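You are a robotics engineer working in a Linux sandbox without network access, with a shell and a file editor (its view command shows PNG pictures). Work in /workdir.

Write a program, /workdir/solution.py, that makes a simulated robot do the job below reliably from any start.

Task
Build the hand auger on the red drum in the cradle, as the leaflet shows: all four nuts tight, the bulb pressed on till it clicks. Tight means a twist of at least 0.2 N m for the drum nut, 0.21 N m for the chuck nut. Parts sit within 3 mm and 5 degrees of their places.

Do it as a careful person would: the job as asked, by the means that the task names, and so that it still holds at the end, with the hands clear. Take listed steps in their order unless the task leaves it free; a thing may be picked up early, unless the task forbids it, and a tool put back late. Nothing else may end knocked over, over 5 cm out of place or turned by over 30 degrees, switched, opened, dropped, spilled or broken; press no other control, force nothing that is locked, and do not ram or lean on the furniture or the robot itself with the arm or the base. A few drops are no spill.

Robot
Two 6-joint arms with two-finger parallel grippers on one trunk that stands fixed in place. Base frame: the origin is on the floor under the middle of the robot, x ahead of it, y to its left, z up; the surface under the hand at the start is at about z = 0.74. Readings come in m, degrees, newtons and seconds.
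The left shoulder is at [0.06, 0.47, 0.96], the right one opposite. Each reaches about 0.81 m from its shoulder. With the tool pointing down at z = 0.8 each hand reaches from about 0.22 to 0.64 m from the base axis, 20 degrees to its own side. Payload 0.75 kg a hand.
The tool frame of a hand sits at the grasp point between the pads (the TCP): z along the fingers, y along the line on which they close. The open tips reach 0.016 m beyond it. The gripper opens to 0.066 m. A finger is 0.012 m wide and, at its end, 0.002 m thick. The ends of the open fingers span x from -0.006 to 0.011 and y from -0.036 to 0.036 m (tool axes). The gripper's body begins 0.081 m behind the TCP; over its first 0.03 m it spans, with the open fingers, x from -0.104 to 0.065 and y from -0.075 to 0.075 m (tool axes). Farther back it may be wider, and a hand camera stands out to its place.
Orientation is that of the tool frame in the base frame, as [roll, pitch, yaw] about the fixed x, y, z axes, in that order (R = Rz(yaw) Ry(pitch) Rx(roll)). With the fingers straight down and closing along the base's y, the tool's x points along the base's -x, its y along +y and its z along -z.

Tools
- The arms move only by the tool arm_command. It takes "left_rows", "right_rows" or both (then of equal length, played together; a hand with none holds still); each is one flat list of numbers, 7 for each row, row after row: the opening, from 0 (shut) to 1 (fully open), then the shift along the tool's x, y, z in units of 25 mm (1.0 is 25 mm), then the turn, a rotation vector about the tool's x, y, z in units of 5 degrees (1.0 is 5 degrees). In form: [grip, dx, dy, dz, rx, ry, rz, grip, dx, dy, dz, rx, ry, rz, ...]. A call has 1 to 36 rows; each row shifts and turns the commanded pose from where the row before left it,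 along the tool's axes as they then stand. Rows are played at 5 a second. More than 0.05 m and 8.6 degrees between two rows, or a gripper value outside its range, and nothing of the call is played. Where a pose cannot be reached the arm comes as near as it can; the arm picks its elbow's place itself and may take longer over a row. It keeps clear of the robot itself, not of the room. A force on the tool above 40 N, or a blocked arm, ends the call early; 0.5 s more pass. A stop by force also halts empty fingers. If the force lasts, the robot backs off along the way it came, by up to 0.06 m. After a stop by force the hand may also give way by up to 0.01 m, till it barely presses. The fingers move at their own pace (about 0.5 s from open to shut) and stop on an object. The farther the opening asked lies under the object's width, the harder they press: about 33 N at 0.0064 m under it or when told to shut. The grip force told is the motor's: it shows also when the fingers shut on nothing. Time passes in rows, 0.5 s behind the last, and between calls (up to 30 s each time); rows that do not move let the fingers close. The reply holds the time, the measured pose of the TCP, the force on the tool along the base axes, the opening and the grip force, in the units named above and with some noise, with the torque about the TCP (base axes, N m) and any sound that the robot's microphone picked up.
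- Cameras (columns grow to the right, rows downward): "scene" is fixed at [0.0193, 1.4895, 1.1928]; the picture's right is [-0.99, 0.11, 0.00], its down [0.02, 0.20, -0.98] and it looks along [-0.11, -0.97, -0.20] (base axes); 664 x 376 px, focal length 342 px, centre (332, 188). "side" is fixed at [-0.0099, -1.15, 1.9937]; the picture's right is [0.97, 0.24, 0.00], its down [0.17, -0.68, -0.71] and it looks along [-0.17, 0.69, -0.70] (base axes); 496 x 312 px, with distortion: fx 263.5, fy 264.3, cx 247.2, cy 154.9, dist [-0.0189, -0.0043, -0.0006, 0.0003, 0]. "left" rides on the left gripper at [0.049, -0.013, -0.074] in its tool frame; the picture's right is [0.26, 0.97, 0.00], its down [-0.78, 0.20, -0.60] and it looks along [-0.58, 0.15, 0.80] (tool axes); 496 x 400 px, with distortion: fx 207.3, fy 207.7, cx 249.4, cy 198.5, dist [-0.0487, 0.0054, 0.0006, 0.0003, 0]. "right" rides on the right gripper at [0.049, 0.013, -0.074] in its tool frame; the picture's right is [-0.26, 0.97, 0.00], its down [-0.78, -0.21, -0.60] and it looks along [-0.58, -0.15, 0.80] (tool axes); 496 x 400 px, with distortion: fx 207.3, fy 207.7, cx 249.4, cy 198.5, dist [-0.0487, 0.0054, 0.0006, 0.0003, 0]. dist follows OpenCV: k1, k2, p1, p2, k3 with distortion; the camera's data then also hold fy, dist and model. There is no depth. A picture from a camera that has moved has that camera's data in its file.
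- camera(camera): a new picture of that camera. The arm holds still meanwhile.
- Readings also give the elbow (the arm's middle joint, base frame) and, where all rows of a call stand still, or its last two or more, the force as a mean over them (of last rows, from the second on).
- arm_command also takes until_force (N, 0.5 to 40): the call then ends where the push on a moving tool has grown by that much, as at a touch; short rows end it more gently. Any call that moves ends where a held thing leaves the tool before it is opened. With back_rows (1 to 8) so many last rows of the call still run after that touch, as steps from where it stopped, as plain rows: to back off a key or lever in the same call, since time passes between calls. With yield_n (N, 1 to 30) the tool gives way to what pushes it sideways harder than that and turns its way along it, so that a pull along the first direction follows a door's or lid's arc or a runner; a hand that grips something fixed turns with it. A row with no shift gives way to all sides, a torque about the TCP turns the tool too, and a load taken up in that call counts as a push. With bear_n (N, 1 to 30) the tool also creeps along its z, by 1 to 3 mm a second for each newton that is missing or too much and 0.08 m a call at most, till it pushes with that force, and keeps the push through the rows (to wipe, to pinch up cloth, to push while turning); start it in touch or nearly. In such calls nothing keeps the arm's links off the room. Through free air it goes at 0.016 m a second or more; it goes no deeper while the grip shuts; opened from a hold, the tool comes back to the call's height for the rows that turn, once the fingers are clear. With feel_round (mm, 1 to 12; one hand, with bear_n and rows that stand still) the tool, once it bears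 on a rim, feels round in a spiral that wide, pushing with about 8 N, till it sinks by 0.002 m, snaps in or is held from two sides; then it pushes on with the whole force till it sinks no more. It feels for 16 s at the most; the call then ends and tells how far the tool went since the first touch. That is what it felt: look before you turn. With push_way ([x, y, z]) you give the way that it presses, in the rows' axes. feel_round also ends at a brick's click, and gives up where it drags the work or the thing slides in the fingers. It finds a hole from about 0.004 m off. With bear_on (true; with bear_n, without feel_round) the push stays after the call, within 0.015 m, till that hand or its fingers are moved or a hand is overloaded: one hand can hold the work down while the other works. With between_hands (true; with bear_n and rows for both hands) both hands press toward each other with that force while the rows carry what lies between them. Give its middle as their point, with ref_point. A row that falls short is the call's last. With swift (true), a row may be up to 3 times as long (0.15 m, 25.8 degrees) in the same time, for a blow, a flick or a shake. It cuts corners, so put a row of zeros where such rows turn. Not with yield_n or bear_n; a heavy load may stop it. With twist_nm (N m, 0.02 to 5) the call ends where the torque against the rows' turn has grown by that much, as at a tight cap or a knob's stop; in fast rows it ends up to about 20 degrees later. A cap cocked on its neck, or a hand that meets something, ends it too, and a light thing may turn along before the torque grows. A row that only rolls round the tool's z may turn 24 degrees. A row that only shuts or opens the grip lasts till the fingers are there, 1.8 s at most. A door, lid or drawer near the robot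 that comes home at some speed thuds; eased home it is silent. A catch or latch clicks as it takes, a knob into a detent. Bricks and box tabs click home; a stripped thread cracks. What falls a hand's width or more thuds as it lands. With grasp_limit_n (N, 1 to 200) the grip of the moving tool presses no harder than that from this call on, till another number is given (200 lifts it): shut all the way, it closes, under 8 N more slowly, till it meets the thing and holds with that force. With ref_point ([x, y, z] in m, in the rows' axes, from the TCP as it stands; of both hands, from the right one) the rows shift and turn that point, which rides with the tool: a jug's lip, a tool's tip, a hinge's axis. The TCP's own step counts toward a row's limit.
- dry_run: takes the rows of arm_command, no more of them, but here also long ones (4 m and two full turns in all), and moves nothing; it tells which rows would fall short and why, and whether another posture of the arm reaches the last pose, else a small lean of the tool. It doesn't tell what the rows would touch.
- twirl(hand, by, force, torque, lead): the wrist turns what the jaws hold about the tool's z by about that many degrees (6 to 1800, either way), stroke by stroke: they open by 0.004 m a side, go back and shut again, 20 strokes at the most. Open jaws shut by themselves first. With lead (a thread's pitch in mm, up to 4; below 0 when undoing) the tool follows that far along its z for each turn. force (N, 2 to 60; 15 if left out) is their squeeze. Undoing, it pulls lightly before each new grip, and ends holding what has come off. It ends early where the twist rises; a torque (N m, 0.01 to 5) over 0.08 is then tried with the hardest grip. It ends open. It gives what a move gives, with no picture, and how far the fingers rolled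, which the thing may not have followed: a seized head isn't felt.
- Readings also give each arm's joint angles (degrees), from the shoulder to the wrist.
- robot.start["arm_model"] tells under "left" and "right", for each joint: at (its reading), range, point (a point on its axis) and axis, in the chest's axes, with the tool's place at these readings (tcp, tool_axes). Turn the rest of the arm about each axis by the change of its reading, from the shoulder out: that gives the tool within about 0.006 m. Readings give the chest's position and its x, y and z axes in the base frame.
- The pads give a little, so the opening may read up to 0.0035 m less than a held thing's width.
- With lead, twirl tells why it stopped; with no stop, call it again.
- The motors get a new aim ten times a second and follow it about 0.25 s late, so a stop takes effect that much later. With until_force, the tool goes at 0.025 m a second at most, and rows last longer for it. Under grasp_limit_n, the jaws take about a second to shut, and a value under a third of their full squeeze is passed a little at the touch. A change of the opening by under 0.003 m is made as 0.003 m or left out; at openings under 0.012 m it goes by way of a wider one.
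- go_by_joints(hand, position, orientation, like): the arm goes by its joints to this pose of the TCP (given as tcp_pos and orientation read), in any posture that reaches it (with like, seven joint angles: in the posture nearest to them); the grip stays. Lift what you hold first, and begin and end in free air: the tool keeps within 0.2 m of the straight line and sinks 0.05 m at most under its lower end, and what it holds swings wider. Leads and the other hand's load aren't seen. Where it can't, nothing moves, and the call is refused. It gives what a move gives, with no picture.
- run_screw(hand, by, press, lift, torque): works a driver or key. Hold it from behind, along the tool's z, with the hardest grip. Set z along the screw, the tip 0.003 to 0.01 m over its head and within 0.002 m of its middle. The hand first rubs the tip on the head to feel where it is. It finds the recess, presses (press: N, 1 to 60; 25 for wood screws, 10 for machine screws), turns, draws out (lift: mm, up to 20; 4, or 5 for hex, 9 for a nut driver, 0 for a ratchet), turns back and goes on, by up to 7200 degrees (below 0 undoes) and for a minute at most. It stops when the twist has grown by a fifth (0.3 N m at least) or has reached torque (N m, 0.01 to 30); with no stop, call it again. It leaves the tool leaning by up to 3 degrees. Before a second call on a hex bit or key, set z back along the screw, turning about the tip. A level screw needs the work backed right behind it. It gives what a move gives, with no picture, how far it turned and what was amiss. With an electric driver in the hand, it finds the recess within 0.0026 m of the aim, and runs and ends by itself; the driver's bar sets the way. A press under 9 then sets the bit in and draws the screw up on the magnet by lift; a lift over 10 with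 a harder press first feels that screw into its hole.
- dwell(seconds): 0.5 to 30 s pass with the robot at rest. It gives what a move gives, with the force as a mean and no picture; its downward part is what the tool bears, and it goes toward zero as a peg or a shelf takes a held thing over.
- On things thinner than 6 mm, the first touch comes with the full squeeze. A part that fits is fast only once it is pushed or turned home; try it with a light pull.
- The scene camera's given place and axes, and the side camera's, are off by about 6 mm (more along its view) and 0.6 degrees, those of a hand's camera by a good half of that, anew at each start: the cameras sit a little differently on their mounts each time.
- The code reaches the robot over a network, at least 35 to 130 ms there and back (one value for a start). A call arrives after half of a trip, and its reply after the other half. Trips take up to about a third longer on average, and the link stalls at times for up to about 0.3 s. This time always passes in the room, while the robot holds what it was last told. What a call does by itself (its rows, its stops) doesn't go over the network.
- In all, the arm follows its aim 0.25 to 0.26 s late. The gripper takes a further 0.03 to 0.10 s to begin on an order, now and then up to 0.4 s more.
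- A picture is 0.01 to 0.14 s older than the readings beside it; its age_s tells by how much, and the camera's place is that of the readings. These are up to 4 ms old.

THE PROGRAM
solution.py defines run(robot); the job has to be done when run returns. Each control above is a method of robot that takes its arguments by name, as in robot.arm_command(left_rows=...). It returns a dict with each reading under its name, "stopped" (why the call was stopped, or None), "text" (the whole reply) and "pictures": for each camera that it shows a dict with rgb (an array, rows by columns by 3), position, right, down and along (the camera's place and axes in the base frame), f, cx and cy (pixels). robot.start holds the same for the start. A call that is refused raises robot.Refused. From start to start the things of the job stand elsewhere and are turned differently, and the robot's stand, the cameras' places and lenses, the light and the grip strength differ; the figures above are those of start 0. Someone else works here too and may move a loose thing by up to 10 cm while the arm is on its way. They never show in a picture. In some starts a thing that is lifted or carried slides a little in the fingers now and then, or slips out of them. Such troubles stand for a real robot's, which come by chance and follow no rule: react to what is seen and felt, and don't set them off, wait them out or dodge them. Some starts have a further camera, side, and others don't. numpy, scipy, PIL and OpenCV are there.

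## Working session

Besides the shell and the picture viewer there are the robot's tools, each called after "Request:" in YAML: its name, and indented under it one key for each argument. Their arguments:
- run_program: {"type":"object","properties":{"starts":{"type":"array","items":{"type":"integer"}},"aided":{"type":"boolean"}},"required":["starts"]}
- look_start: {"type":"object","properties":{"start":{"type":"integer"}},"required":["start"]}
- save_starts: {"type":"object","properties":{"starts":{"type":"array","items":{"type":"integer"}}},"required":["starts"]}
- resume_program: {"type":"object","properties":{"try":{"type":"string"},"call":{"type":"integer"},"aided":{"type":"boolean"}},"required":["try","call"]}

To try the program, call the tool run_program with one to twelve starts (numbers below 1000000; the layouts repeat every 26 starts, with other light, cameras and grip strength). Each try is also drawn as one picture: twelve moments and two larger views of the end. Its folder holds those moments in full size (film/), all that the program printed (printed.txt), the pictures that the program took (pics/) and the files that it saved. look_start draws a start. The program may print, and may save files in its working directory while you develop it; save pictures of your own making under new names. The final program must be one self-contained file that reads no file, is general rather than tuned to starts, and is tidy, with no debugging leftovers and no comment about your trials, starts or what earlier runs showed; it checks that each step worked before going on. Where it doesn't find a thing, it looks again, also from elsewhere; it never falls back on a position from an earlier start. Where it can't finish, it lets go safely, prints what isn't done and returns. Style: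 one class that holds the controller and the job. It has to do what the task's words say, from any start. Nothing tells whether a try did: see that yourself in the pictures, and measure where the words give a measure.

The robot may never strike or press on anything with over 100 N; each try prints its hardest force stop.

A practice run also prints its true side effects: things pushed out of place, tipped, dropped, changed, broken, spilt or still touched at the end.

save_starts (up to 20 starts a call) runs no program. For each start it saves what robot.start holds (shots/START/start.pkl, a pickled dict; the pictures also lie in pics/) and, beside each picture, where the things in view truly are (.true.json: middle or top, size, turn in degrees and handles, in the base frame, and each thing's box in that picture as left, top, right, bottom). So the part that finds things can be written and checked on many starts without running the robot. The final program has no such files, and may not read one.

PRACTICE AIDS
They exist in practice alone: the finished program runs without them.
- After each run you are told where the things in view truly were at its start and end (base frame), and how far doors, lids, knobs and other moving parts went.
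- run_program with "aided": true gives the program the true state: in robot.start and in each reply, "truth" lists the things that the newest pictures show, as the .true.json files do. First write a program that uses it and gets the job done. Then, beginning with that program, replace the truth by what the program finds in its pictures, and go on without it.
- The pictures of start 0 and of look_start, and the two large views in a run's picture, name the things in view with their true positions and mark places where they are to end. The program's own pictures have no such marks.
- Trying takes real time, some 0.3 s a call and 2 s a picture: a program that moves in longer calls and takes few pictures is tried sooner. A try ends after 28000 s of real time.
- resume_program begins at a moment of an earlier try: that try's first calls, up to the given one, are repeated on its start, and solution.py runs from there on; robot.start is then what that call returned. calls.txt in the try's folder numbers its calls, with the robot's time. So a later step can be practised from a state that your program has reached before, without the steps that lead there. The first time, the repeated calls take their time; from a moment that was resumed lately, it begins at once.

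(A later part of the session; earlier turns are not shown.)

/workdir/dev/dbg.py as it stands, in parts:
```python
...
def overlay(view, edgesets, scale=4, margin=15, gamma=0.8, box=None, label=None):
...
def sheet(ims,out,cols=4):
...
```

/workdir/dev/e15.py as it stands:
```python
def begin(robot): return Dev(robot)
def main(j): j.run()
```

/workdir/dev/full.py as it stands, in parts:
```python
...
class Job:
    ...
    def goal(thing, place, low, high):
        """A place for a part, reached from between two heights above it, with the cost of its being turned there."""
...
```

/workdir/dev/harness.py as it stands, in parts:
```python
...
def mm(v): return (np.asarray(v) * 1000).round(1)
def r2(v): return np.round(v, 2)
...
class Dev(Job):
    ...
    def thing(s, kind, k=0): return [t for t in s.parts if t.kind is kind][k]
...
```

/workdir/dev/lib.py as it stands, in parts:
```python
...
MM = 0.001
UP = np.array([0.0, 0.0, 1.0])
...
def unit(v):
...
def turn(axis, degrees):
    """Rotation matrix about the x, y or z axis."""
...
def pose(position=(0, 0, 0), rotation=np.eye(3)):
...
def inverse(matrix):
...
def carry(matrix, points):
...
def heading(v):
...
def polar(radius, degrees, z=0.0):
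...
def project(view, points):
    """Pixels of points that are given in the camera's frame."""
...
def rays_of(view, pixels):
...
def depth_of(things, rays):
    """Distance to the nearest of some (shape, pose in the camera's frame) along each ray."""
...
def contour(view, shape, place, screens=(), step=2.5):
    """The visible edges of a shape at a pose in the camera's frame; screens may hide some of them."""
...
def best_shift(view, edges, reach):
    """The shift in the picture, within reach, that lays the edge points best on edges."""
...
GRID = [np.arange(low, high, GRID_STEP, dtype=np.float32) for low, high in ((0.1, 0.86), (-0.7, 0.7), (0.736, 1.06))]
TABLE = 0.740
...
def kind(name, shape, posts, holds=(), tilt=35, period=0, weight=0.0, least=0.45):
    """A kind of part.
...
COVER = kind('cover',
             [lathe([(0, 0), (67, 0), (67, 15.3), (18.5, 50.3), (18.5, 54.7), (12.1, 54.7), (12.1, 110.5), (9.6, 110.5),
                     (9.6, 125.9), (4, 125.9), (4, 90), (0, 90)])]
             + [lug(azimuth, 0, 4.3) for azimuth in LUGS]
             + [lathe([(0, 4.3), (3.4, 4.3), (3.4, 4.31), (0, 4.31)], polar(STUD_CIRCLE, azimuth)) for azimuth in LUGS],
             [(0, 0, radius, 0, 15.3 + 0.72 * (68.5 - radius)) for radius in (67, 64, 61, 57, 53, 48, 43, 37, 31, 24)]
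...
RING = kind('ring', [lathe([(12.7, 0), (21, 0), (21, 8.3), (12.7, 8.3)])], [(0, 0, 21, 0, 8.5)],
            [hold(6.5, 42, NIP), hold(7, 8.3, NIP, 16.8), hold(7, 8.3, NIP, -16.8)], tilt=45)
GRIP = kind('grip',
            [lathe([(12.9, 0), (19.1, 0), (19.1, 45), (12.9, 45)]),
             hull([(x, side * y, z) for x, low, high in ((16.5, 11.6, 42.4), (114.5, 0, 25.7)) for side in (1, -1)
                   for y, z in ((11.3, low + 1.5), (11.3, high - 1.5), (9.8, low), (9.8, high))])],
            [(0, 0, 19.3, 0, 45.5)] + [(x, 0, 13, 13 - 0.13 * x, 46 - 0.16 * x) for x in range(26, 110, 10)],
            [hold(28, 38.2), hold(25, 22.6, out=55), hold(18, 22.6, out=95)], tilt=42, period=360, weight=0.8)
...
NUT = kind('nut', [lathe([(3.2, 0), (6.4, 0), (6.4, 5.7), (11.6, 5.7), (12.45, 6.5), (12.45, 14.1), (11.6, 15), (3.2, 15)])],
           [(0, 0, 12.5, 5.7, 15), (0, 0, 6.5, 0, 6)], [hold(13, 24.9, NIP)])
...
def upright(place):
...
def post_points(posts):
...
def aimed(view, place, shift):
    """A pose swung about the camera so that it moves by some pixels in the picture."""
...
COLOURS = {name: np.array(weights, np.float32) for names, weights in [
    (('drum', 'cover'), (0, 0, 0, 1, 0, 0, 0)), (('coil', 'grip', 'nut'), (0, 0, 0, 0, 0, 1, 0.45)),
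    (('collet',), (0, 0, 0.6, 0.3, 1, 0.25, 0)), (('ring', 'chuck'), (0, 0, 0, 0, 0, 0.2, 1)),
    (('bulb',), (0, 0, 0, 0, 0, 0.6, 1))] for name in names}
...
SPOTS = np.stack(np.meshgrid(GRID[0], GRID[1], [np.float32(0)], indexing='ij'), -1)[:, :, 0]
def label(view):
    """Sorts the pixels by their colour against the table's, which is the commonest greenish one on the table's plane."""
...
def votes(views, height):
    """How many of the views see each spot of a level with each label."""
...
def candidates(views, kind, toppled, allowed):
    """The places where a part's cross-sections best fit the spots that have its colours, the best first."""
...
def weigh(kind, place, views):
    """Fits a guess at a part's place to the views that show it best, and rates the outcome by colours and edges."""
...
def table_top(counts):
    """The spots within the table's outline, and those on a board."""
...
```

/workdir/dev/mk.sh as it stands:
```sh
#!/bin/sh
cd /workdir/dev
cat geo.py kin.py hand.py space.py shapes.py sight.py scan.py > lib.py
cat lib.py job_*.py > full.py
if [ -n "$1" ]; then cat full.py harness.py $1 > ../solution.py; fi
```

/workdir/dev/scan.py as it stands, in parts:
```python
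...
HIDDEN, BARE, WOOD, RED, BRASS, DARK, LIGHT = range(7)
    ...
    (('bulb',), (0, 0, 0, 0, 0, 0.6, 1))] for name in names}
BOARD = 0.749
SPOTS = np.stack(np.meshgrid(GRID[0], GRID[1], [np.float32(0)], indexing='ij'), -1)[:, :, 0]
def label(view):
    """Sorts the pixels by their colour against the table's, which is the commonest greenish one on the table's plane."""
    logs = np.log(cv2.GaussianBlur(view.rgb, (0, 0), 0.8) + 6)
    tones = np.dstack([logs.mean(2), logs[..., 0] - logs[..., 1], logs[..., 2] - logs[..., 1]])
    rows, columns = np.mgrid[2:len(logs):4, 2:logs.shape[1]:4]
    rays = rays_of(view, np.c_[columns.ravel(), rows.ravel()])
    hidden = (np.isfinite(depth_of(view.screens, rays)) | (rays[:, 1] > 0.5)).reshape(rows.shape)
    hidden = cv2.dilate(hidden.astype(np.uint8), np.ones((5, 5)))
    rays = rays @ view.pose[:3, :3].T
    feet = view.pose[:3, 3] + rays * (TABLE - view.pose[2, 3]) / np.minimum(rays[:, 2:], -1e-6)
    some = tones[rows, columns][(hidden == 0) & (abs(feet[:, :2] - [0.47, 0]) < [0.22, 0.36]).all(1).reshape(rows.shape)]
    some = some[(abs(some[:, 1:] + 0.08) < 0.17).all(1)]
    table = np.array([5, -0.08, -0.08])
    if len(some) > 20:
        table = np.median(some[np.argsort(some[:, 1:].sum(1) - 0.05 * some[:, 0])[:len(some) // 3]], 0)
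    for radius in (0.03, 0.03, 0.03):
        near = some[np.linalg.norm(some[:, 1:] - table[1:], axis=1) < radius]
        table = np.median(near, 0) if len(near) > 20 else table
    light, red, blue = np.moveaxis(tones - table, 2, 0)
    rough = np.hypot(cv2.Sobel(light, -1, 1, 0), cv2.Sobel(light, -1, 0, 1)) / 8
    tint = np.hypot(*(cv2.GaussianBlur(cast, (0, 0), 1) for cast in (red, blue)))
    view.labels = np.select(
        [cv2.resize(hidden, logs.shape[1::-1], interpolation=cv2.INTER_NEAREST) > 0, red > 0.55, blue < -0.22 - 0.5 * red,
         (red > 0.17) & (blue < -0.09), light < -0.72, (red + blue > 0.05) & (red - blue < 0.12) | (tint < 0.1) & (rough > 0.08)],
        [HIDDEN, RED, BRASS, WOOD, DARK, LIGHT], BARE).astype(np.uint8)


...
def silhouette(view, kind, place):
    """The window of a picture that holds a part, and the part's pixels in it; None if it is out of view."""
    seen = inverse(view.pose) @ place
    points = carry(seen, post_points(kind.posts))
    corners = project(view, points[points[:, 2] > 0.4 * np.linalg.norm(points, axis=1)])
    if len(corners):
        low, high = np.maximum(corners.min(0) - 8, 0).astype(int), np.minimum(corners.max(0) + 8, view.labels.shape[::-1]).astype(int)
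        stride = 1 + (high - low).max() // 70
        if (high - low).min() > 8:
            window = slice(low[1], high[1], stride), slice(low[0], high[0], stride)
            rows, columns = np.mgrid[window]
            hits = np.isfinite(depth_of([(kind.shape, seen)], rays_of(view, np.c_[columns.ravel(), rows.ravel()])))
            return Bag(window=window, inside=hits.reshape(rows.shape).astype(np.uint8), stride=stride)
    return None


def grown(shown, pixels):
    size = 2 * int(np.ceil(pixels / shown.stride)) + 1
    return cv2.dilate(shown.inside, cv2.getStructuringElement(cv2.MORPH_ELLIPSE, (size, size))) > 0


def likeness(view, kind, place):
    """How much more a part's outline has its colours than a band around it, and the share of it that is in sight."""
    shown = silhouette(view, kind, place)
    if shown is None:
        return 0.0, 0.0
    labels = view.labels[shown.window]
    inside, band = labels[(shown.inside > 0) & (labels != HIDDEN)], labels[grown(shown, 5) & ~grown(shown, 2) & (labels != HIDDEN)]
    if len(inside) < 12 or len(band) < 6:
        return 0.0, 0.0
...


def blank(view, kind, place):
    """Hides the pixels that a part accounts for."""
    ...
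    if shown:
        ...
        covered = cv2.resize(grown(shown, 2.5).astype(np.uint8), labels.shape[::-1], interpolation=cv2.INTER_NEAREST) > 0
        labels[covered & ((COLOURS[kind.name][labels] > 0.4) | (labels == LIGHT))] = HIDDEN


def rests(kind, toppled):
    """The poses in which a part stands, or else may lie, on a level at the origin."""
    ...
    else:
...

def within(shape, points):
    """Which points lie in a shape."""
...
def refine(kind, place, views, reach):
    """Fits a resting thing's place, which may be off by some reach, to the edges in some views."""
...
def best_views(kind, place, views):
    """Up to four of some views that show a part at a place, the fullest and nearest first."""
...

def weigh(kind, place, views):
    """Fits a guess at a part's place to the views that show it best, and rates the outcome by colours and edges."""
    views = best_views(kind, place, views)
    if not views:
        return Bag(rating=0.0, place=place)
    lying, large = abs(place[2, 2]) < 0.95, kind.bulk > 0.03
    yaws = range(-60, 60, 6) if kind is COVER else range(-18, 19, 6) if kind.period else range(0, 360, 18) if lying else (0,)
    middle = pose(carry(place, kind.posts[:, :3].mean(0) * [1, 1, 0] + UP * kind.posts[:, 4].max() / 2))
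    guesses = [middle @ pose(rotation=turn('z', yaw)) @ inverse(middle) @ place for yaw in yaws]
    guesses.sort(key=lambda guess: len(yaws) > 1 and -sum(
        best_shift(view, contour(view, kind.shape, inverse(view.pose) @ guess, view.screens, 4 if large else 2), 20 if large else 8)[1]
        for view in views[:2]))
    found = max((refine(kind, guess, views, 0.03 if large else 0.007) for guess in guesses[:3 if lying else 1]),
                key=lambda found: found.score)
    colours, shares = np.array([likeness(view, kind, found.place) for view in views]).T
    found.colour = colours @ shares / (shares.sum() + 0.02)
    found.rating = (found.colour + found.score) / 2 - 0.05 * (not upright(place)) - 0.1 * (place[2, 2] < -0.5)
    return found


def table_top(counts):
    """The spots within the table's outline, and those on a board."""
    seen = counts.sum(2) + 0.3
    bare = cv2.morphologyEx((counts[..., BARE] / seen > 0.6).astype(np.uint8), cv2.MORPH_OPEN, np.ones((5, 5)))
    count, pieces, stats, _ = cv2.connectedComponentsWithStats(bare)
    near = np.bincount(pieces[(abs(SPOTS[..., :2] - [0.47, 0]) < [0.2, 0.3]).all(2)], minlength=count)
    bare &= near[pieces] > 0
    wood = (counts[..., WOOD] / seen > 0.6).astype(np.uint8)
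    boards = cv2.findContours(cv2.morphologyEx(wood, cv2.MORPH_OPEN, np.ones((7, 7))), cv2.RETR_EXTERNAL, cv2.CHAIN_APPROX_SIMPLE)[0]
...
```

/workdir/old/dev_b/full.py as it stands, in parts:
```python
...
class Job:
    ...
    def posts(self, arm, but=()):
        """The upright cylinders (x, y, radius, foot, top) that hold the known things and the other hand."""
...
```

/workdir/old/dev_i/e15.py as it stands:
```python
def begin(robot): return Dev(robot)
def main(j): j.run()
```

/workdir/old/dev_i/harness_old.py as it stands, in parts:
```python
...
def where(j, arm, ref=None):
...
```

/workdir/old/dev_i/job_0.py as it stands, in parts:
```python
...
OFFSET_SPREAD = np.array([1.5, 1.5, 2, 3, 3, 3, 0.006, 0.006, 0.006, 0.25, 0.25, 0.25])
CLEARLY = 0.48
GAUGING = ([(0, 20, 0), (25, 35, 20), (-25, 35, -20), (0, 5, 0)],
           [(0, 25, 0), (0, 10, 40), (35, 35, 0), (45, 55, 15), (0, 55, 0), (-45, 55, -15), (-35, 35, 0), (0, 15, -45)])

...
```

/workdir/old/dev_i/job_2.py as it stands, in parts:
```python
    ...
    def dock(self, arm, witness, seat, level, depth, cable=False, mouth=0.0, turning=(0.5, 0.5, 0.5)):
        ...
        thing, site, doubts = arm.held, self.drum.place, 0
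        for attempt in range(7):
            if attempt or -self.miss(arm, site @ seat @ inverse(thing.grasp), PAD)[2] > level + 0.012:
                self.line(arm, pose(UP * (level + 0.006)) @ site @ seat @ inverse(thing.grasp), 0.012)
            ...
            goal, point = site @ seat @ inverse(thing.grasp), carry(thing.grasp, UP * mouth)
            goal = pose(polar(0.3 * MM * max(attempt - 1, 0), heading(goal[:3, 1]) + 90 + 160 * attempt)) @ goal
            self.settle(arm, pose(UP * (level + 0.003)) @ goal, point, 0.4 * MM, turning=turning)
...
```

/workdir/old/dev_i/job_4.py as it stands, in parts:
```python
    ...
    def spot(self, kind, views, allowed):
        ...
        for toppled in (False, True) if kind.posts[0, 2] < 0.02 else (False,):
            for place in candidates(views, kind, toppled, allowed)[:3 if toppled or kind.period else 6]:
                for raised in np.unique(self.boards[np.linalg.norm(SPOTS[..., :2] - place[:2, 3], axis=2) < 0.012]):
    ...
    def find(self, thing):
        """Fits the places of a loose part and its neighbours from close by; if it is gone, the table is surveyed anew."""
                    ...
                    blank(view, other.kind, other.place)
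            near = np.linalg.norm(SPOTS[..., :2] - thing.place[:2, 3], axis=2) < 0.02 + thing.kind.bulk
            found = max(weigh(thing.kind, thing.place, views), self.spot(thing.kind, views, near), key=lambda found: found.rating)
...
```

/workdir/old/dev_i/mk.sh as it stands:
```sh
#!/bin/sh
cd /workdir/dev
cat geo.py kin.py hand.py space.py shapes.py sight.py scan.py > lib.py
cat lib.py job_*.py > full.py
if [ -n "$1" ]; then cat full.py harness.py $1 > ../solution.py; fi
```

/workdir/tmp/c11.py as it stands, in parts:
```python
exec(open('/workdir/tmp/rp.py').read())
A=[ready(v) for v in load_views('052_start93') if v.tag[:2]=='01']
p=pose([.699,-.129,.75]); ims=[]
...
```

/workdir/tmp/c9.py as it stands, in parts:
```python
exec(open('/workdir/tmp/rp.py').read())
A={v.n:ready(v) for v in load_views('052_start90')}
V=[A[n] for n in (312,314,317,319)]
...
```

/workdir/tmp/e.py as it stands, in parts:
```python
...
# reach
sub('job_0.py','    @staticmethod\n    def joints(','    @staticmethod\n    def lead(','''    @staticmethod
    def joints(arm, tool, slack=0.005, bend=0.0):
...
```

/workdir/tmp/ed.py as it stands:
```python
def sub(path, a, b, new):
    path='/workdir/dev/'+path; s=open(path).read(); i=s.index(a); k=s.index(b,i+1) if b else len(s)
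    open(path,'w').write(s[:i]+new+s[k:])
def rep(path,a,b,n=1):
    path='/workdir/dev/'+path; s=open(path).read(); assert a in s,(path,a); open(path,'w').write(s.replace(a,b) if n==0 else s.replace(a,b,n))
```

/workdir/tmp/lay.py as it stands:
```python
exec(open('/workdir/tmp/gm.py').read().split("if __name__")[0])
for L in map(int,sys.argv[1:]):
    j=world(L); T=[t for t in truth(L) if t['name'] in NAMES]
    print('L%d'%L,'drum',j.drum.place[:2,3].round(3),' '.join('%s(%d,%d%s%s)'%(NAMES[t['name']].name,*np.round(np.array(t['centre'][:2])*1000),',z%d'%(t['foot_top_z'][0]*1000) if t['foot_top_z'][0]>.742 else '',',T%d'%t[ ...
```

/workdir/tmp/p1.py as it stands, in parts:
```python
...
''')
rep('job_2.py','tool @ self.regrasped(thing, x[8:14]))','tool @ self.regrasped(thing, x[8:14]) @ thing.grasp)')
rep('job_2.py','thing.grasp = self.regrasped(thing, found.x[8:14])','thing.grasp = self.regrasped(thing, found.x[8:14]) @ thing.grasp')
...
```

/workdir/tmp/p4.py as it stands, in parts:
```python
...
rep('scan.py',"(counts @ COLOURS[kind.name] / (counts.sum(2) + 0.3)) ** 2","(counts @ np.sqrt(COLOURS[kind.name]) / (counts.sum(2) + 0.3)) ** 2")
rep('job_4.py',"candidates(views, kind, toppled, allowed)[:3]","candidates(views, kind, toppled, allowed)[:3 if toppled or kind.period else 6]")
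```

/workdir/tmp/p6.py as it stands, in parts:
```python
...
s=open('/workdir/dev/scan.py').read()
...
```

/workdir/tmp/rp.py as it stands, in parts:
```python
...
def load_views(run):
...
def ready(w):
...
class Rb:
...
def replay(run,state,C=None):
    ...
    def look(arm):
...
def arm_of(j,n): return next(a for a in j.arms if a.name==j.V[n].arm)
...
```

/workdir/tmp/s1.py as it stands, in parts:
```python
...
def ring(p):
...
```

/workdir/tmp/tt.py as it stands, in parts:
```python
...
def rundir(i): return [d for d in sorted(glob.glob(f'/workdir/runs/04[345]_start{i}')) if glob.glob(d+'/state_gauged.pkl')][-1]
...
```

View /workdir/tmp/v.png

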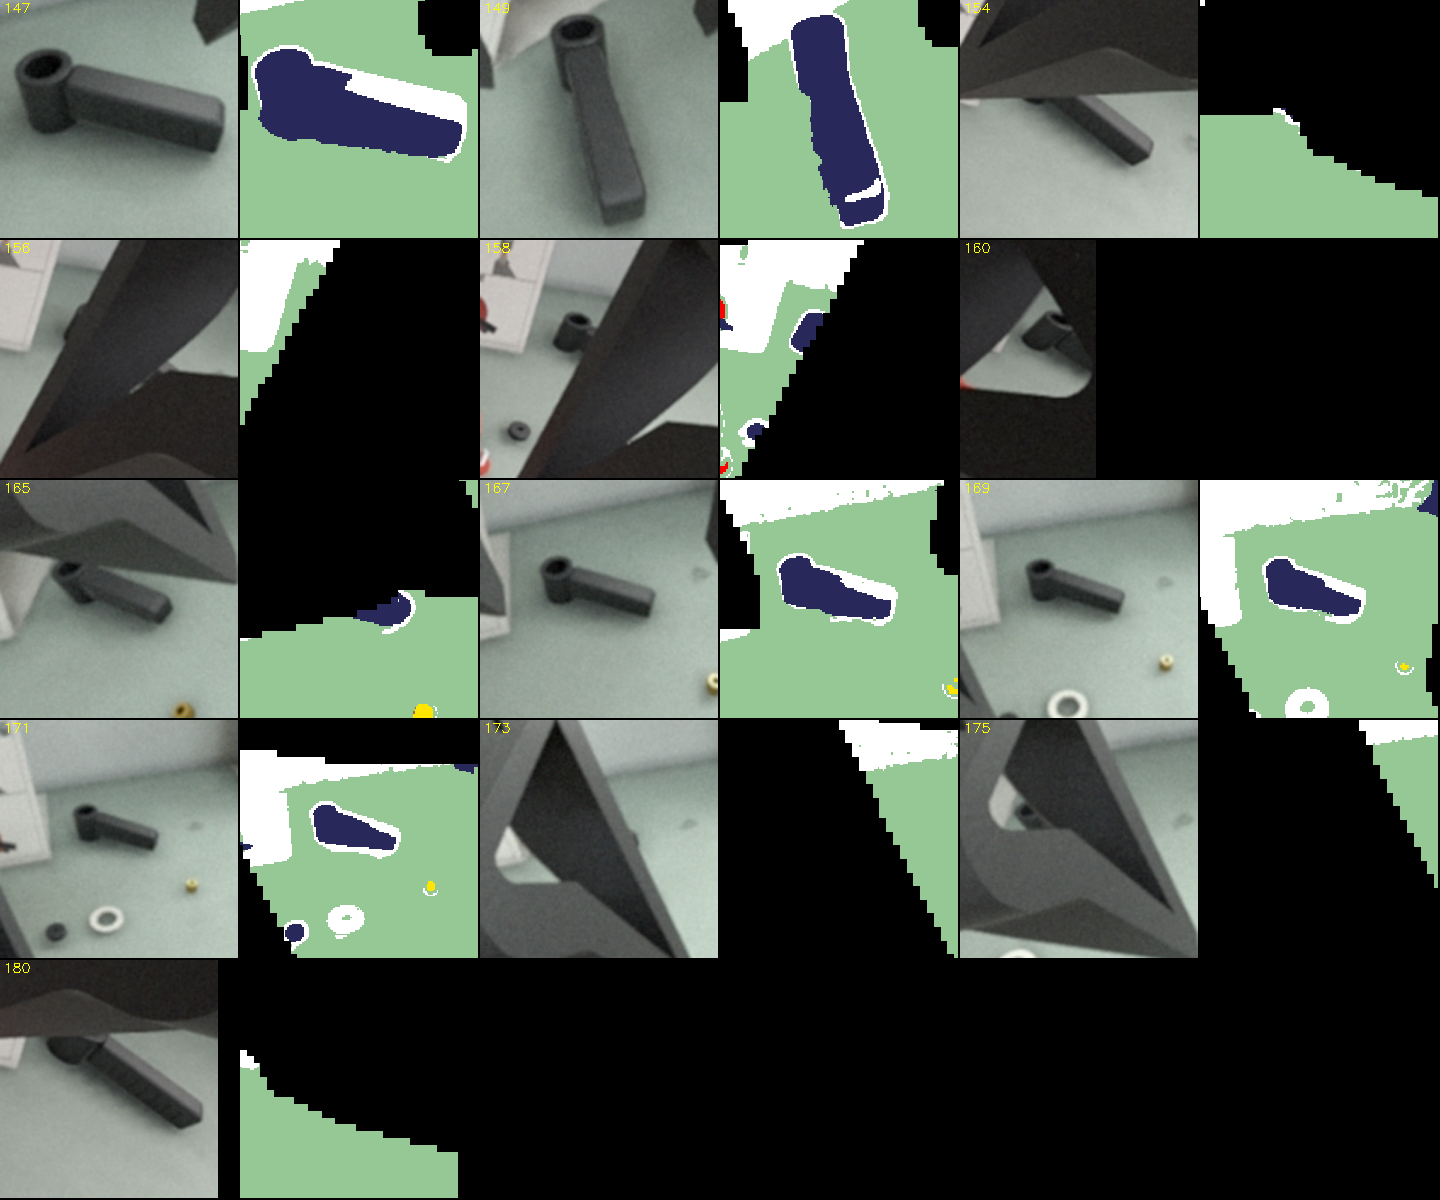

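```bash
cd /workdir; cat > tmp/c12.py <<'E'
exec(open('/workdir/tmp/rp.py').read())
A=[ready(v) for v in load_views('052_start93') if v.tag[:2]=='01']
j=replay('052_start93','00')
for V in (A[:2],A[2:14]):
    for v in V: label(v)
    table,boards=table_top(votes(V,TABLE+.004))
    if len(V)>2: print('table x max',[GRID[0][np.flatnonzero(table[:,np.searchsorted(GRID[1],y)])[-1]] for y in (-.3,-.2,-.09,0,.2)])
    near=np.linalg.norm(SPOTS[...,:2]-[.7,-.13],axis=2)<.15
    for top in (False,True):
        for c in candidates(V,GRIP,top,near)[:3]:
            f=weigh(GRIP,c,V); print(len(V),top,mm(c[:3,3]),round(heading(c[:3,0])),c[2,:3].round(1),'->',mm(f.place[:3,3]),round(heading(f.place[:3,0])),r2(f.rating),r2(getattr(f,'colour',0)),r2(getattr(f,'scores',0)))
    f=weigh(GRIP,pose([.725,-.089,.74],turn('z',-123)),V); print('true',f.rating,f.colour,f.scores)
E
python3 tmp/c12.py
```

```text
2 False [724. -88. 740.] -120 [0. 0. 1.] -> [723.  -90.5 742.6] -122 0.64 0.66 [0.7  0.53]
2 False [ 676. -164.  740.] 60 [0. 0. 1.] -> [ 671.1 -165.   735.7] 55 0.35 0.49 [0.26 0.15]
2 False [ 652. -188.  740.] 50 [0. 0. 1.] -> [ 659.9 -172.8  736.8] 54 0.26 0.37 [0.14 0.16]
2 True [704.3 -76.6 759. ] -120 [ 0. -1.  0.] -> [711.8 -75.6 761. ] -121 0.45 0.53 [0.56 0.4 ]
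2 True [ 691.7 -183.4  759. ] 60 [ 0. -1.  0.] -> [ 689.  -178.8  767.1] 55 0.36 0.5 [0.27 0.36]
2 True [744.3 -28.6 759. ] -120 [ 0. -1.  0.] -> [740.4 -30.1 751.7] -120 0.3 0.41 [0.36 0.22]
true 0.6372314867751516 0.6601922877944342 [np.float64(0.6966150402784348), np.float64(0.5319263312333035)]
table x max [np.float32(0.8560001), np.float32(0.8560001), np.float32(0.8560001), np.float32(0.84400016), np.float32(0.81200016)]
12 False [668. -72. 740.] -10 [0. 0. 1.] -> [675.2 -79.7 746.6] -8 0.26 0.36 [0.13 0.18 0.17 0.13]
12 False [ 632. -188.  740.] 50 [0. 0. 1.] -> [ 627.1 -175.   741.2] 42 0.25 0.22 [0.29 0.4  0.31 0.13]
12 False [ 648. -164.  740.] 50 [0. 0. 1.] -> [ 648.2 -160.   744.4] 33 0.35 0.38 [0.25 0.38 0.49 0.11]
12 True [788.  -65.2 759. ] 180 [ 0. -1.  0.] -> [789.7 -68.9 760. ] 179 0.26 0.39 [0.19 0.22 0.25 0.2 ]
12 True [ 689.4 -179.8  759. ] 70 [ 0. -1.  0.] -> [ 681.3 -172.7  757.6] 58 0.49 0.54 [0.5  0.53 0.57]
12 True [683.8 -46.6 759. ] -20 [0. 1. 0.] -> [682.3 -70.3 767.1] 0 0.3 0.38 [0.18 0.36 0.39 0.31]
true 0.77839141302443 0.7135619193512872 [np.float64(0.900539974614255), np.float64(0.8342645674761088), np.float64(0.7948581780023549)]
```

```bash
cd /workdir; cat > tmp/c12.py <<'E'
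exec(open('/workdir/tmp/rp.py').read())
A=[ready(v) for v in load_views('052_start93') if v.tag[:2]=='01']
V=A[2:14]
for v in V: label(v)
near=np.linalg.norm(SPOTS[...,:2]-[.7,-.13],axis=2)<.15
for c in candidates(V,GRIP,False,near)[:12]: print(mm(c[:3,3]),round(heading(c[:3,0])))
ims=[]
for h in (.003,.021,.039):
    counts=votes(V,TABLE+h); L=(counts @ np.sqrt(COLOURS['grip']) / (counts.sum(2) + 0.3)) ** 2
    im=cv2.cvtColor((L*255).astype(np.uint8),cv2.COLOR_GRAY2BGR); im[counts.sum(2)==0]=(80,0,0)
    im=cv2.resize(im,None,fx=4,fy=4,interpolation=0)
    for p in carry(pose([.725,-.089,.74],turn('z',-123)),GRIP.posts[:,:3]*[1,1,0]): cv2.circle(im,(int((p[1]+.7)*1000+2),int((p[0]-.1)*1000+2)),2,(0,0,255),-1)
    ims.append(cv2.rotate(im[400:760,380:800],cv2.ROTATE_180))
sheet(ims,'/workdir/tmp/v.png',3)
E
python3 tmp/c12.py
```

```text
[668. -72. 740.] -10
[ 632. -188.  740.] 50
[ 648. -164.  740.] 50
[756. -64. 740.] -120
[736. -88. 740.] -130
[ 644. -128.  740.] 30
[ 816. -128.  740.] 150
[656.  12. 740.] 30
[ 552. -120.  740.] 100
[632. -40. 740.] 170
[608. -84. 740.] 140
[ 596. -100.  740.] 130
```

View /workdir/tmp/v.png

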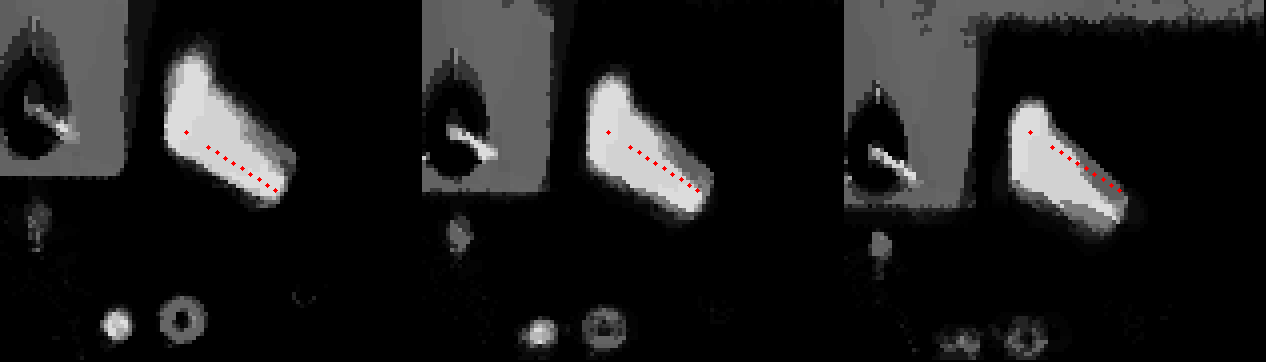

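```bash
cd /workdir/tmp; cat > e_12.py <<'E'
from ed import *
sub('scan.py','''            hits = np.isfinite(depth_of([(kind.shape, seen)], rays_of''','def grown(','''            rays = rays_of(view, np.c_[columns.ravel(), rows.ravel()])
            depth = depth_of([(kind.shape, seen)], rays)
            heights = carry(inverse(seen), rays * np.minimum(depth, 9)[:, None])[:, 2]
            return Bag(window=window, inside=np.isfinite(depth).reshape(rows.shape).astype(np.uint8), stride=stride,
                       brass=(np.isfinite(depth) & (heights < BOSS) & (kind is NUT)).reshape(rows.shape))
    return None


''')
sub('scan.py','''    inside, band = labels[(shown.inside > 0)''','def blank(','''    matches = np.where(shown.brass, COLOURS['collet'][labels], COLOURS[kind.name][labels])
    inside, band = matches[(shown.inside > 0) & (labels != HIDDEN)], matches[grown(shown, 5) & ~grown(shown, 2) & (labels != HIDDEN)]
    if len(inside) < 12 or len(band) < 6:
        return 0.0, 0.0
    edge = np.r_[shown.inside[[0, -1]].ravel(), shown.inside[:, [0, -1]].ravel()].mean()
    return inside.mean() - band.mean(), len(inside) / shown.inside.sum() * max(1 - 4 * edge, 0)


''')
rep('scan.py','labels[covered & ((COLOURS[kind.name][labels] > 0.4) | (labels == LIGHT))] = HIDDEN','labels[covered & ((COLOURS[kind.name][labels] > 0.4) | (labels == LIGHT) | (labels == BRASS) & (kind is NUT))] = HIDDEN')
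rep('scan.py','BOARD = 0.749','BOARD, BOSS = 0.749, 0.0056')
sub('scan.py','def rests(kind, toppled):','def within(','''def rests(kind, toppled, stride=30):
    """The poses in which a part stands, or else may lie, on a level at the origin."""
    if not toppled:
        return [pose(rotation=turn('z', yaw)) for yaw in np.arange(0, kind.period or 1, 10)]
    top = kind.posts[:, 4].max()
    if kind is GRIP:
        ways = [turn('z', yaw) @ turn('x', roll) for yaw in range(0, 360, 10) for roll in (90, -90, 180)]
    else:
        tilts = {'bulb': (76,), 'nut': (47, 75, 90)}.get(kind.name, (90,))
        ways = [turn('z', yaw) @ turn('y', tilt) for yaw in range(0, 360, stride) for tilt in tilts] + [turn('x', 180)]
    return [pose(-(way @ UP * top / 2) * [1, 1, 0] - UP * (post_points(kind.posts) @ way[2]).min(), way) for way in ways]


''')
sub('scan.py','def weigh(kind, place, views):','def table_top(counts):','''def weigh(kind, place, views):
    """Fits a guess at a part's place to the views that show it best, and rates the outcome by colours and edges."""
    views, large = best_views(kind, place, views), kind.bulk > 0.03
    if not views:
        return Bag(rating=0.0, place=place)

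    def promise(guess):
        return sum(best_shift(view, contour(view, kind.shape, inverse(view.pose) @ guess, view.screens, 4 if large else 2),
                              20 if large else 8)[1] for view in views[:2])

    def rated(guess):
        found = refine(kind, guess, views, 0.03 if large else 0.007)
        colours, shares = np.array([likeness(view, kind, found.place) for view in views]).T
        found.colour = colours @ shares / (shares.sum() + 0.02)
        found.rating = (found.colour + found.score) / 2 - 0.05 * (not upright(guess)) - 0.1 * (guess[2, 2] < -0.5)
        return found

    middle, guesses = carry(place, kind.posts[:, :3].mean(0) * [1, 1, 0] + UP * kind.posts[:, 4].max() / 2), [place]
    if kind.period:
        guesses = [max((pose(middle, turn('z', yaw)) @ pose(-middle) @ place
                        for yaw in (range(-60, 60, 6) if kind is COVER else range(-18, 19, 6))), key=promise)]
    elif abs(place[2, 2]) < 0.95:
        ground = pose([*middle[:2], carry(place, post_points(kind.posts))[:, 2].min()])
        guesses = sorted((ground @ rest for rest in rests(kind, True, 20)[:-1]), key=promise)[-8 if kind is NUT else -3:]
    return max(map(rated, guesses), key=lambda found: found.rating)


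''')
rep('job_4.py','[:3 if toppled or kind.period else 6]','[:3 if toppled or kind is COVER else 6]')
rep('job_4.py','''axis=2) < 0.02 + thing.kind.bulk''','''axis=2) < (0.13 if thing.kind is GRIP else 0.02 + thing.kind.bulk)''')
rep('job_2.py','''        for attempt in range(7):
            if attempt or -self.miss''','''        for attempt, offset in enumerate(SEARCH):
            if attempt or -self.miss''')
rep('job_2.py','''pose(polar(0.3 * MM * max(attempt - 1, 0), heading(goal[:3, 1]) + 90 + 160 * attempt)) @ goal''','''pose(turn('z', heading(goal[:3, 1]) - 90) @ offset) @ goal''')
rep('job_0.py','CLEARLY = 0.48\n','''CLEARLY = 0.48
SEARCH = np.array([(0, 0, 0), (0, 0, 0), (1.2, 0, 0), (-1.2, 0, 0), (0, 0.8, 0), (0, -0.8, 0), (2.3, 0, 0), (-2.3, 0, 0), (0, 0, 0)]) * MM
''')
E
python3 e_12.py; cd ..; sh dev/mk.sh e15.py; cat > tmp/c13.py <<'E'
exec(open('/workdir/tmp/rp.py').read())
class J(Dev):
    def close_views(s,thing):
        s.queue=list(s.ns); V=[s.look(arm_of(s,n)) for n in s.ns]
        for v in V: label(v)
        return V
j=replay('052_start90','06',J); j.ns=(312,314); th=j.parts[4]; print(mm(th.place[:3,3]),th.place[:3,2])
t=time.time(); j.find(th); print(th.place[:3,2].round(2),time.time()-t)
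E
python3 tmp/c13.py; python3 tmp/lay.py 1 4 25; ls shots/1 shots/1/pics
```

```text
[471.5 -20.  741.3] [-0. -0.  1.]
[309 0s 2 2] find nut moved [1. 6. 6.] 0.55 up47 e[2. 6. 1.] tilt77
[-0.26 -0.68  0.68] 2.3081870079040527
L1 drum [0.526 0.15 ] coil(616,353) cover(421,361) ring(462,-199) grip(592,-63)y100 collet(543,-157) nut(648,72) nut(391,-172) nut(336,-197) chuck(406,197) bulb(396,95)
L4 drum [0.526 0.1  ] coil(582,264) cover(404,321) grip(603,-148)y-153 collet(360,114) nut(396,63) nut(333,-176,T15) nut(313,-113) chuck(306,-43) bulb(501,-148) ring(604,96)
L25 drum [0.576 0.   ] coil(674,179) cover(484,197) ring(405,1) grip(723,-228)y-92 collet(478,-65) nut(617,-267) nut(458,56) chuck(549,-240,T90) bulb(433,-355) nut(477,-20)
shots/1:
pics
start.pkl

shots/1/pics:
000_left.json
000_left.png
000_left.true.json
000_right.json
000_right.png
000_right.true.json
000_scene.json
000_scene.png
000_scene.true.json
000_side.json
000_side.png
000_side.true.json
```

```bash
cd /workdir; cat >> tmp/c13.py <<'E'
V=j.close_views(th); ring=j.parts[5]
for v in V: blank(v,RING,ring.place)
for scr in (0,1):
  if scr:
    for v in V: v.screens=v.screens+[(RING.shape,inverse(v.pose)@ring.place)]
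  out=[]
  for rest in rests(NUT,True,20)[:-1]:
    g=pose([.470,-.021,.741])@rest
    pr=sum(best_shift(view, contour(view, NUT.shape, inverse(view.pose) @ g, view.screens, 2),8)[1] for view in V)
    f=refine(NUT,g,V,.007); c=[likeness(v,NUT,f.place)[0] for v in V]
    out.append(((np.mean(c)+f.score)/2,pr,f.place[:3,2].round(2),r2(c),r2(f.scores)))
  print('promise top8', np.sort([o[1] for o in out])[-8:])
  for o in sorted(out,key=lambda o:-o[0])[:6]: print(r2(o[0]),r2(o[1]),*o[2:])
E
python3 tmp/c13.py
```

```text
[471.5 -20.  741.3] [-0. -0.  1.]
[309 0s 2 2] find nut moved [1. 6. 6.] 0.55 up47 e[2. 6. 1.] tilt77
[-0.26 -0.68  0.68] 2.1715409755706787
promise top8 [0.98  0.983 0.987 0.997 1.005 1.032 1.039 1.065]
0.72 0.96 [0.39 0.92 0.  ] [0.73 0.79] [0.5  0.87]
0.69 0.99 [0.21 0.95 0.24] [0.72 0.74] [0.62 0.69]
0.69 0.96 [ 0.22  0.98 -0.01] [0.68 0.8 ] [0.49 0.8 ]
0.67 0.85 [0.34 0.91 0.25] [0.78 0.76] [0.47 0.69]
0.65 0.85 [0.66 0.75 0.  ] [0.79 0.65] [0.5  0.65]
0.6 1.07 [-0.55 -0.49  0.68] [0.63 0.49] [0.55 0.71]
promise top8 [0.885 0.885 0.905 0.911 0.94  0.947 0.954 0.97 ]
0.73 0.88 [0.37 0.93 0.02] [0.8 0.8] [0.54 0.77]
0.71 0.97 [0.22 0.95 0.24] [0.72 0.74] [0.64 0.75]
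0.71 0.91 [0.2  0.98 0.02] [0.74 0.8 ] [0.58 0.7 ]
0.67 0.81 [0.32 0.91 0.26] [0.79 0.74] [0.41 0.76]
0.66 0.7 [0.1  0.96 0.26] [0.65 0.73] [0.54 0.72]
0.62 0.79 [ 0.66  0.75 -0.01] [0.78 0.63] [0.5  0.58]
```

```bash
cd /workdir/tmp; cat > e_13.py <<'E'
from ed import *
sub('scan.py','    def promise(guess):','    def rated(guess):','''    def promise(guess):
        total = 0.0
        for view in views[:2]:
            seen = inverse(view.pose) @ guess
            shift, score = best_shift(view, contour(view, kind.shape, seen, view.screens, 4 if large else 2), 20 if large else 8)
            total += score + (0 if large else likeness(view, kind, view.pose @ aimed(view, seen, shift))[0])
        return total

''')
rep('scan.py',"key=promise)[-8 if kind is NUT else -3:]","key=promise)[-5:]")
E
python3 e_13.py; cd ..; sh dev/mk.sh e15.py; cat > tmp/c14.py <<'E'
exec(open('/workdir/tmp/c13.py').read().split('V=j.close_views')[0])
V=j.close_views(th); ring=j.parts[5]
for v in V: blank(v,RING,ring.place)
near = np.linalg.norm(SPOTS[..., :2] - [.4715,-.02], axis=2) < .0325
for c in candidates(V,NUT,True,near)[:3]:
    f=weigh(NUT,c,V); print(mm(c[:3,3]),c[:3,2].round(2),'->',f.place[:3,2].round(2),r2(f.rating))
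E
python3 tmp/c14.py
```

```text
[471.5 -20.  741.3] [-0. -0.  1.]
[309 0s 2 2] find nut moved [1. 6. 6.] 0.55 up47 e[2. 6. 1.] tilt77
[-0.26 -0.68  0.68] 2.261256217956543
[472.8 -14.7 745.3] [-0.63  0.37  0.68] -> [-0.26 -0.68  0.68] 0.55
```

```bash
cd /workdir/tmp; cat > e_14.py <<'E'
from ed import *
sub('scan.py','    middle, guesses = carry(place','def table_top(counts):','''    centre = kind.posts[:, :3].mean(0) * [1, 1, 0] + UP * kind.posts[:, 4].max() / 2
    if kind.period:
        middle = carry(place, centre)
        return rated(max((pose(middle, turn('z', yaw)) @ pose(-middle) @ place
                          for yaw in (range(-60, 60, 6) if kind is COVER else range(-18, 19, 6))), key=promise))
    found = rated(place)
    if abs(place[2, 2]) > 0.95 or found.colour < 0.15:
        return found
    ground = pose([*carry(found.place, centre)[:2], carry(place, post_points(kind.posts))[:, 2].min()])
    guesses = sorted((ground @ rest for rest in rests(kind, True, 20)[:-1]), key=promise)[-4:]
    return max(found, *map(rated, guesses), key=lambda option: option.rating)


''')
E
python3 e_14.py; cd ..; sh dev/mk.sh e15.py; python3 tmp/c14.py; python3 tmp/c8.py; cat tmp/loc.py; cat tmp/locall.sh
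```

```text
[471.5 -20.  741.3] [-0. -0.  1.]
[309 0s 2 2] find nut moved [ -6. -11.  13.] 0.67 up90 e[0. 1. 3.] tilt77
[0.38 0.92 0.  ] 2.2114295959472656
[472.8 -14.7 745.3] [-0.63  0.37  0.68] -> [0.38 0.92 0.  ] 0.67
[[-0.     0.998 -0.062  0.439]
 [-0.003 -0.062 -0.998 -0.249]
 [-1.    -0.     0.003  0.748]
 [ 0.     0.     0.     1.   ]]
as known 0.8798067999876512 0.8761660002245761 0.9834475997507264 [np.float64(1.0), np.float64(0.9668951995014526)]
False [0. 0. 1.] [ 440. -256.  740.] 0.590954910394295 0.7372255077456483 [np.float64(0.4131563520107243), np.float64(0.4762122740751593)]
True [1. 0. 0.] [ 433. -256.  748.] 0.8798178342203071 0.8761660002245761 [np.float64(0.9669393364320763), np.float64(1.0)]
exec(open('/workdir/tmp/rp.py').read())
def setup(i):
    V,d=gauged(i); j=Job.__new__(Job); vars(j).update(d); j.cands=[]
    j.drum=Bag(kind=DRUM,place=d['drum'].place,seat=np.eye(4)); j.things=[j.drum]; j.parts=[Bag(kind=s.kind,step=s,seat=None,place=None) for s in STEPS]
    V=[v for v in V if v.tag=='survey']; return j,V
def truths(i,V):
    T=union([v.truth for v in V][::-1]); return [(NAMES[t['name']],place_of(t)) for t in T if t['name'] in NAMES]
def middle(k,p): return carry(p,UP*k.posts[:,4].max()/2)
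if __name__=='__main__':
  ims=[]
  for i in map(int,sys.argv[1:]):
    j,V=setup(i); t0=time.process_time(); miss=j.locate(V); T=truths(i,V); out=[]
    for t in j.parts:
        c=[p for k,p in T if k is t.kind]
        if any(t is m for m in miss): out.append(f'{t.kind.name[:3]} MISSING {t.rating:.2f}'); continue
        p=min(c,key=lambda p:np.linalg.norm((p-t.place)[:3,3])) if c else np.eye(4); e=middle(t.kind,t.place)-middle(t.kind,p); ang=np.degrees(np.arccos(np.clip(p[:3,2]@t.place[:3,2],-1,1)))
        yaw=wrap(heading(t.place[:3,0])-heading(p[:3,0]),t.kind.period) if t.kind.period else 0
        rival=max([f.rating for n,_,f in j.cands if n==t.kind.name and min(np.linalg.norm(middle(t.kind,f.place)-middle(t.kind,q)) for q in c or [p])>.015],default=0)
        bad=np.linalg.norm(e)>.012 or ang>12 or abs(yaw)>6
        out.append(f'{t.kind.name[:2]} {t.rating*100:.0f}/{rival*100:.0f}'+(f' BAD{mm(e).round()} {ang:.0f} {yaw:.0f}' if bad else ''))
    print(i,'|'.join(out),f'{time.process_time()-t0:.0f}s',flush=True)
    pickle.dump([(n,t,f.rating,f.colour,f.scores,min([(np.linalg.norm(middle(k,f.place)-middle(k,q)),np.degrees(np.arccos(np.clip(q[:3,2]@f.place[:3,2],-1,1)))) for k,q in T if k.name==n] or [(1,0)])) for n,t,f in j.cands if f.rating>.05],open(f'cand{i}.pkl','wb'))
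    top=np.where(j.clutter<=0.0005,GRID[2]-TABLE,0).max(2); im=np.dstack([j.table*70+np.clip(top*8000,0,185),j.table*70+np.clip(top*3000,0,185),j.table*70+np.clip(top*1000,0,185)]).astype(np.uint8)
    im=np.ascontiguousarray(im)
    for t in j.things:
        for x,y,r,*_ in posts_of(t.kind,t.place): cv2.circle(im,(int((y+.7)/.004),int((x-.1)/.004)),int(r/.004),(0,0,255),1)
    im=np.ascontiguousarray(im[::-1,::-1]); cv2.putText(im,str(i),(3,12),0,.45,(0,255,255)); cv2.imwrite(f'/workdir/tmp/map{i}.png',im)
cd /workdir/tmp; (python3 loc.py $(seq 0 2 25) > o1.txt & python3 loc.py $(seq 1 2 25) > o2.txt; wait); sort -n o1.txt o2.txt | sed -E 's/ +/ /g'
```

Request:
look_start:
  start: 1

```text
clock: 0.0
left_tcp_pos: [0.3142, 0.1629, 1.0771]
left_orientation: [179.5, -0.5, 180.0]
left_force: [0.4, 0.3, -0.6]
left_ft_torque: [0.01, -0.03, -0.01]
left_opening: 0.066
left_grip_force: 0.0
left_joint angles: [50.3, 8.4, 0.0, 76.1, 0.1, 96.3, 50.3]
left_elbow: [0.1261, 0.391, 1.2481]
right_tcp_pos: [0.2805, -0.0718, 1.065]
right_orientation: [-179.4, -0.3, -179.9]
right_force: [1.2, 0.4, 0.2]
right_ft_torque: [0.02, 0.01, 0.01]
right_opening: 0.066
right_grip_force: 0.0
right_joint angles: [61.0, 20.5, 0.0, 60.9, 0.0, 99.2, 60.9]
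right_elbow: [0.1381, -0.329, 1.2201]
chest position: [0.0001, 0.0001, 0.96]
chest axes: [[1.0, 0.0, 0.0], [0.0, 1.0, 0.0], [0.0, 0.0, 1.0]]
pictures: runs/053_start1/pics/000_scene.png, runs/053_start1/pics/000_right.png, runs/053_start1/pics/000_left.png, runs/053_start1/pics/000_side.png
```

```bash
cd /workdir; ls runs | grep "start1$\|start4$\|start25$"; python3 - <<'E'
import sys; sys.argv=['x']
exec(open('/workdir/tmp/rp.py').read())
import glob
ims=[]
for L,at in ((1,(.62,.09,.76)),(4,(.60,.096,.76))):
    run=rundir(L).split('/')[-1]; V=[ready(v) for v in load_views(run)]
    c=[]
    for v in V:
        q=carry(inverse(v.pose),at); p=project(v,q)
        if q[2]>0 and (p>60).all() and (p<[436,340]).all() and not np.isfinite(depth_of(v.screens,unit(q)[None]))[0]: c.append((np.linalg.norm(q),v,p.astype(int)))
    c.sort(key=lambda x:x[0]); print(L,run,len(c))
    for d,v,p in c[:8:2]:
        r=100; ims.append(overlay(v,[],1.7,box=(max(p[0]-r,0),max(p[1]-r,0),p[0]+r,p[1]+r),label=f'{L} {v.n}'))
sheet(ims,'/workdir/tmp/v.png',4)
E
```

```text
012_start1
012_start4
013_start1
014_start1
017_start1
020_start1
021_start1
043_start1
043_start4
045_start25
053_start1
1 043_start1 14
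4 043_start4 17
```

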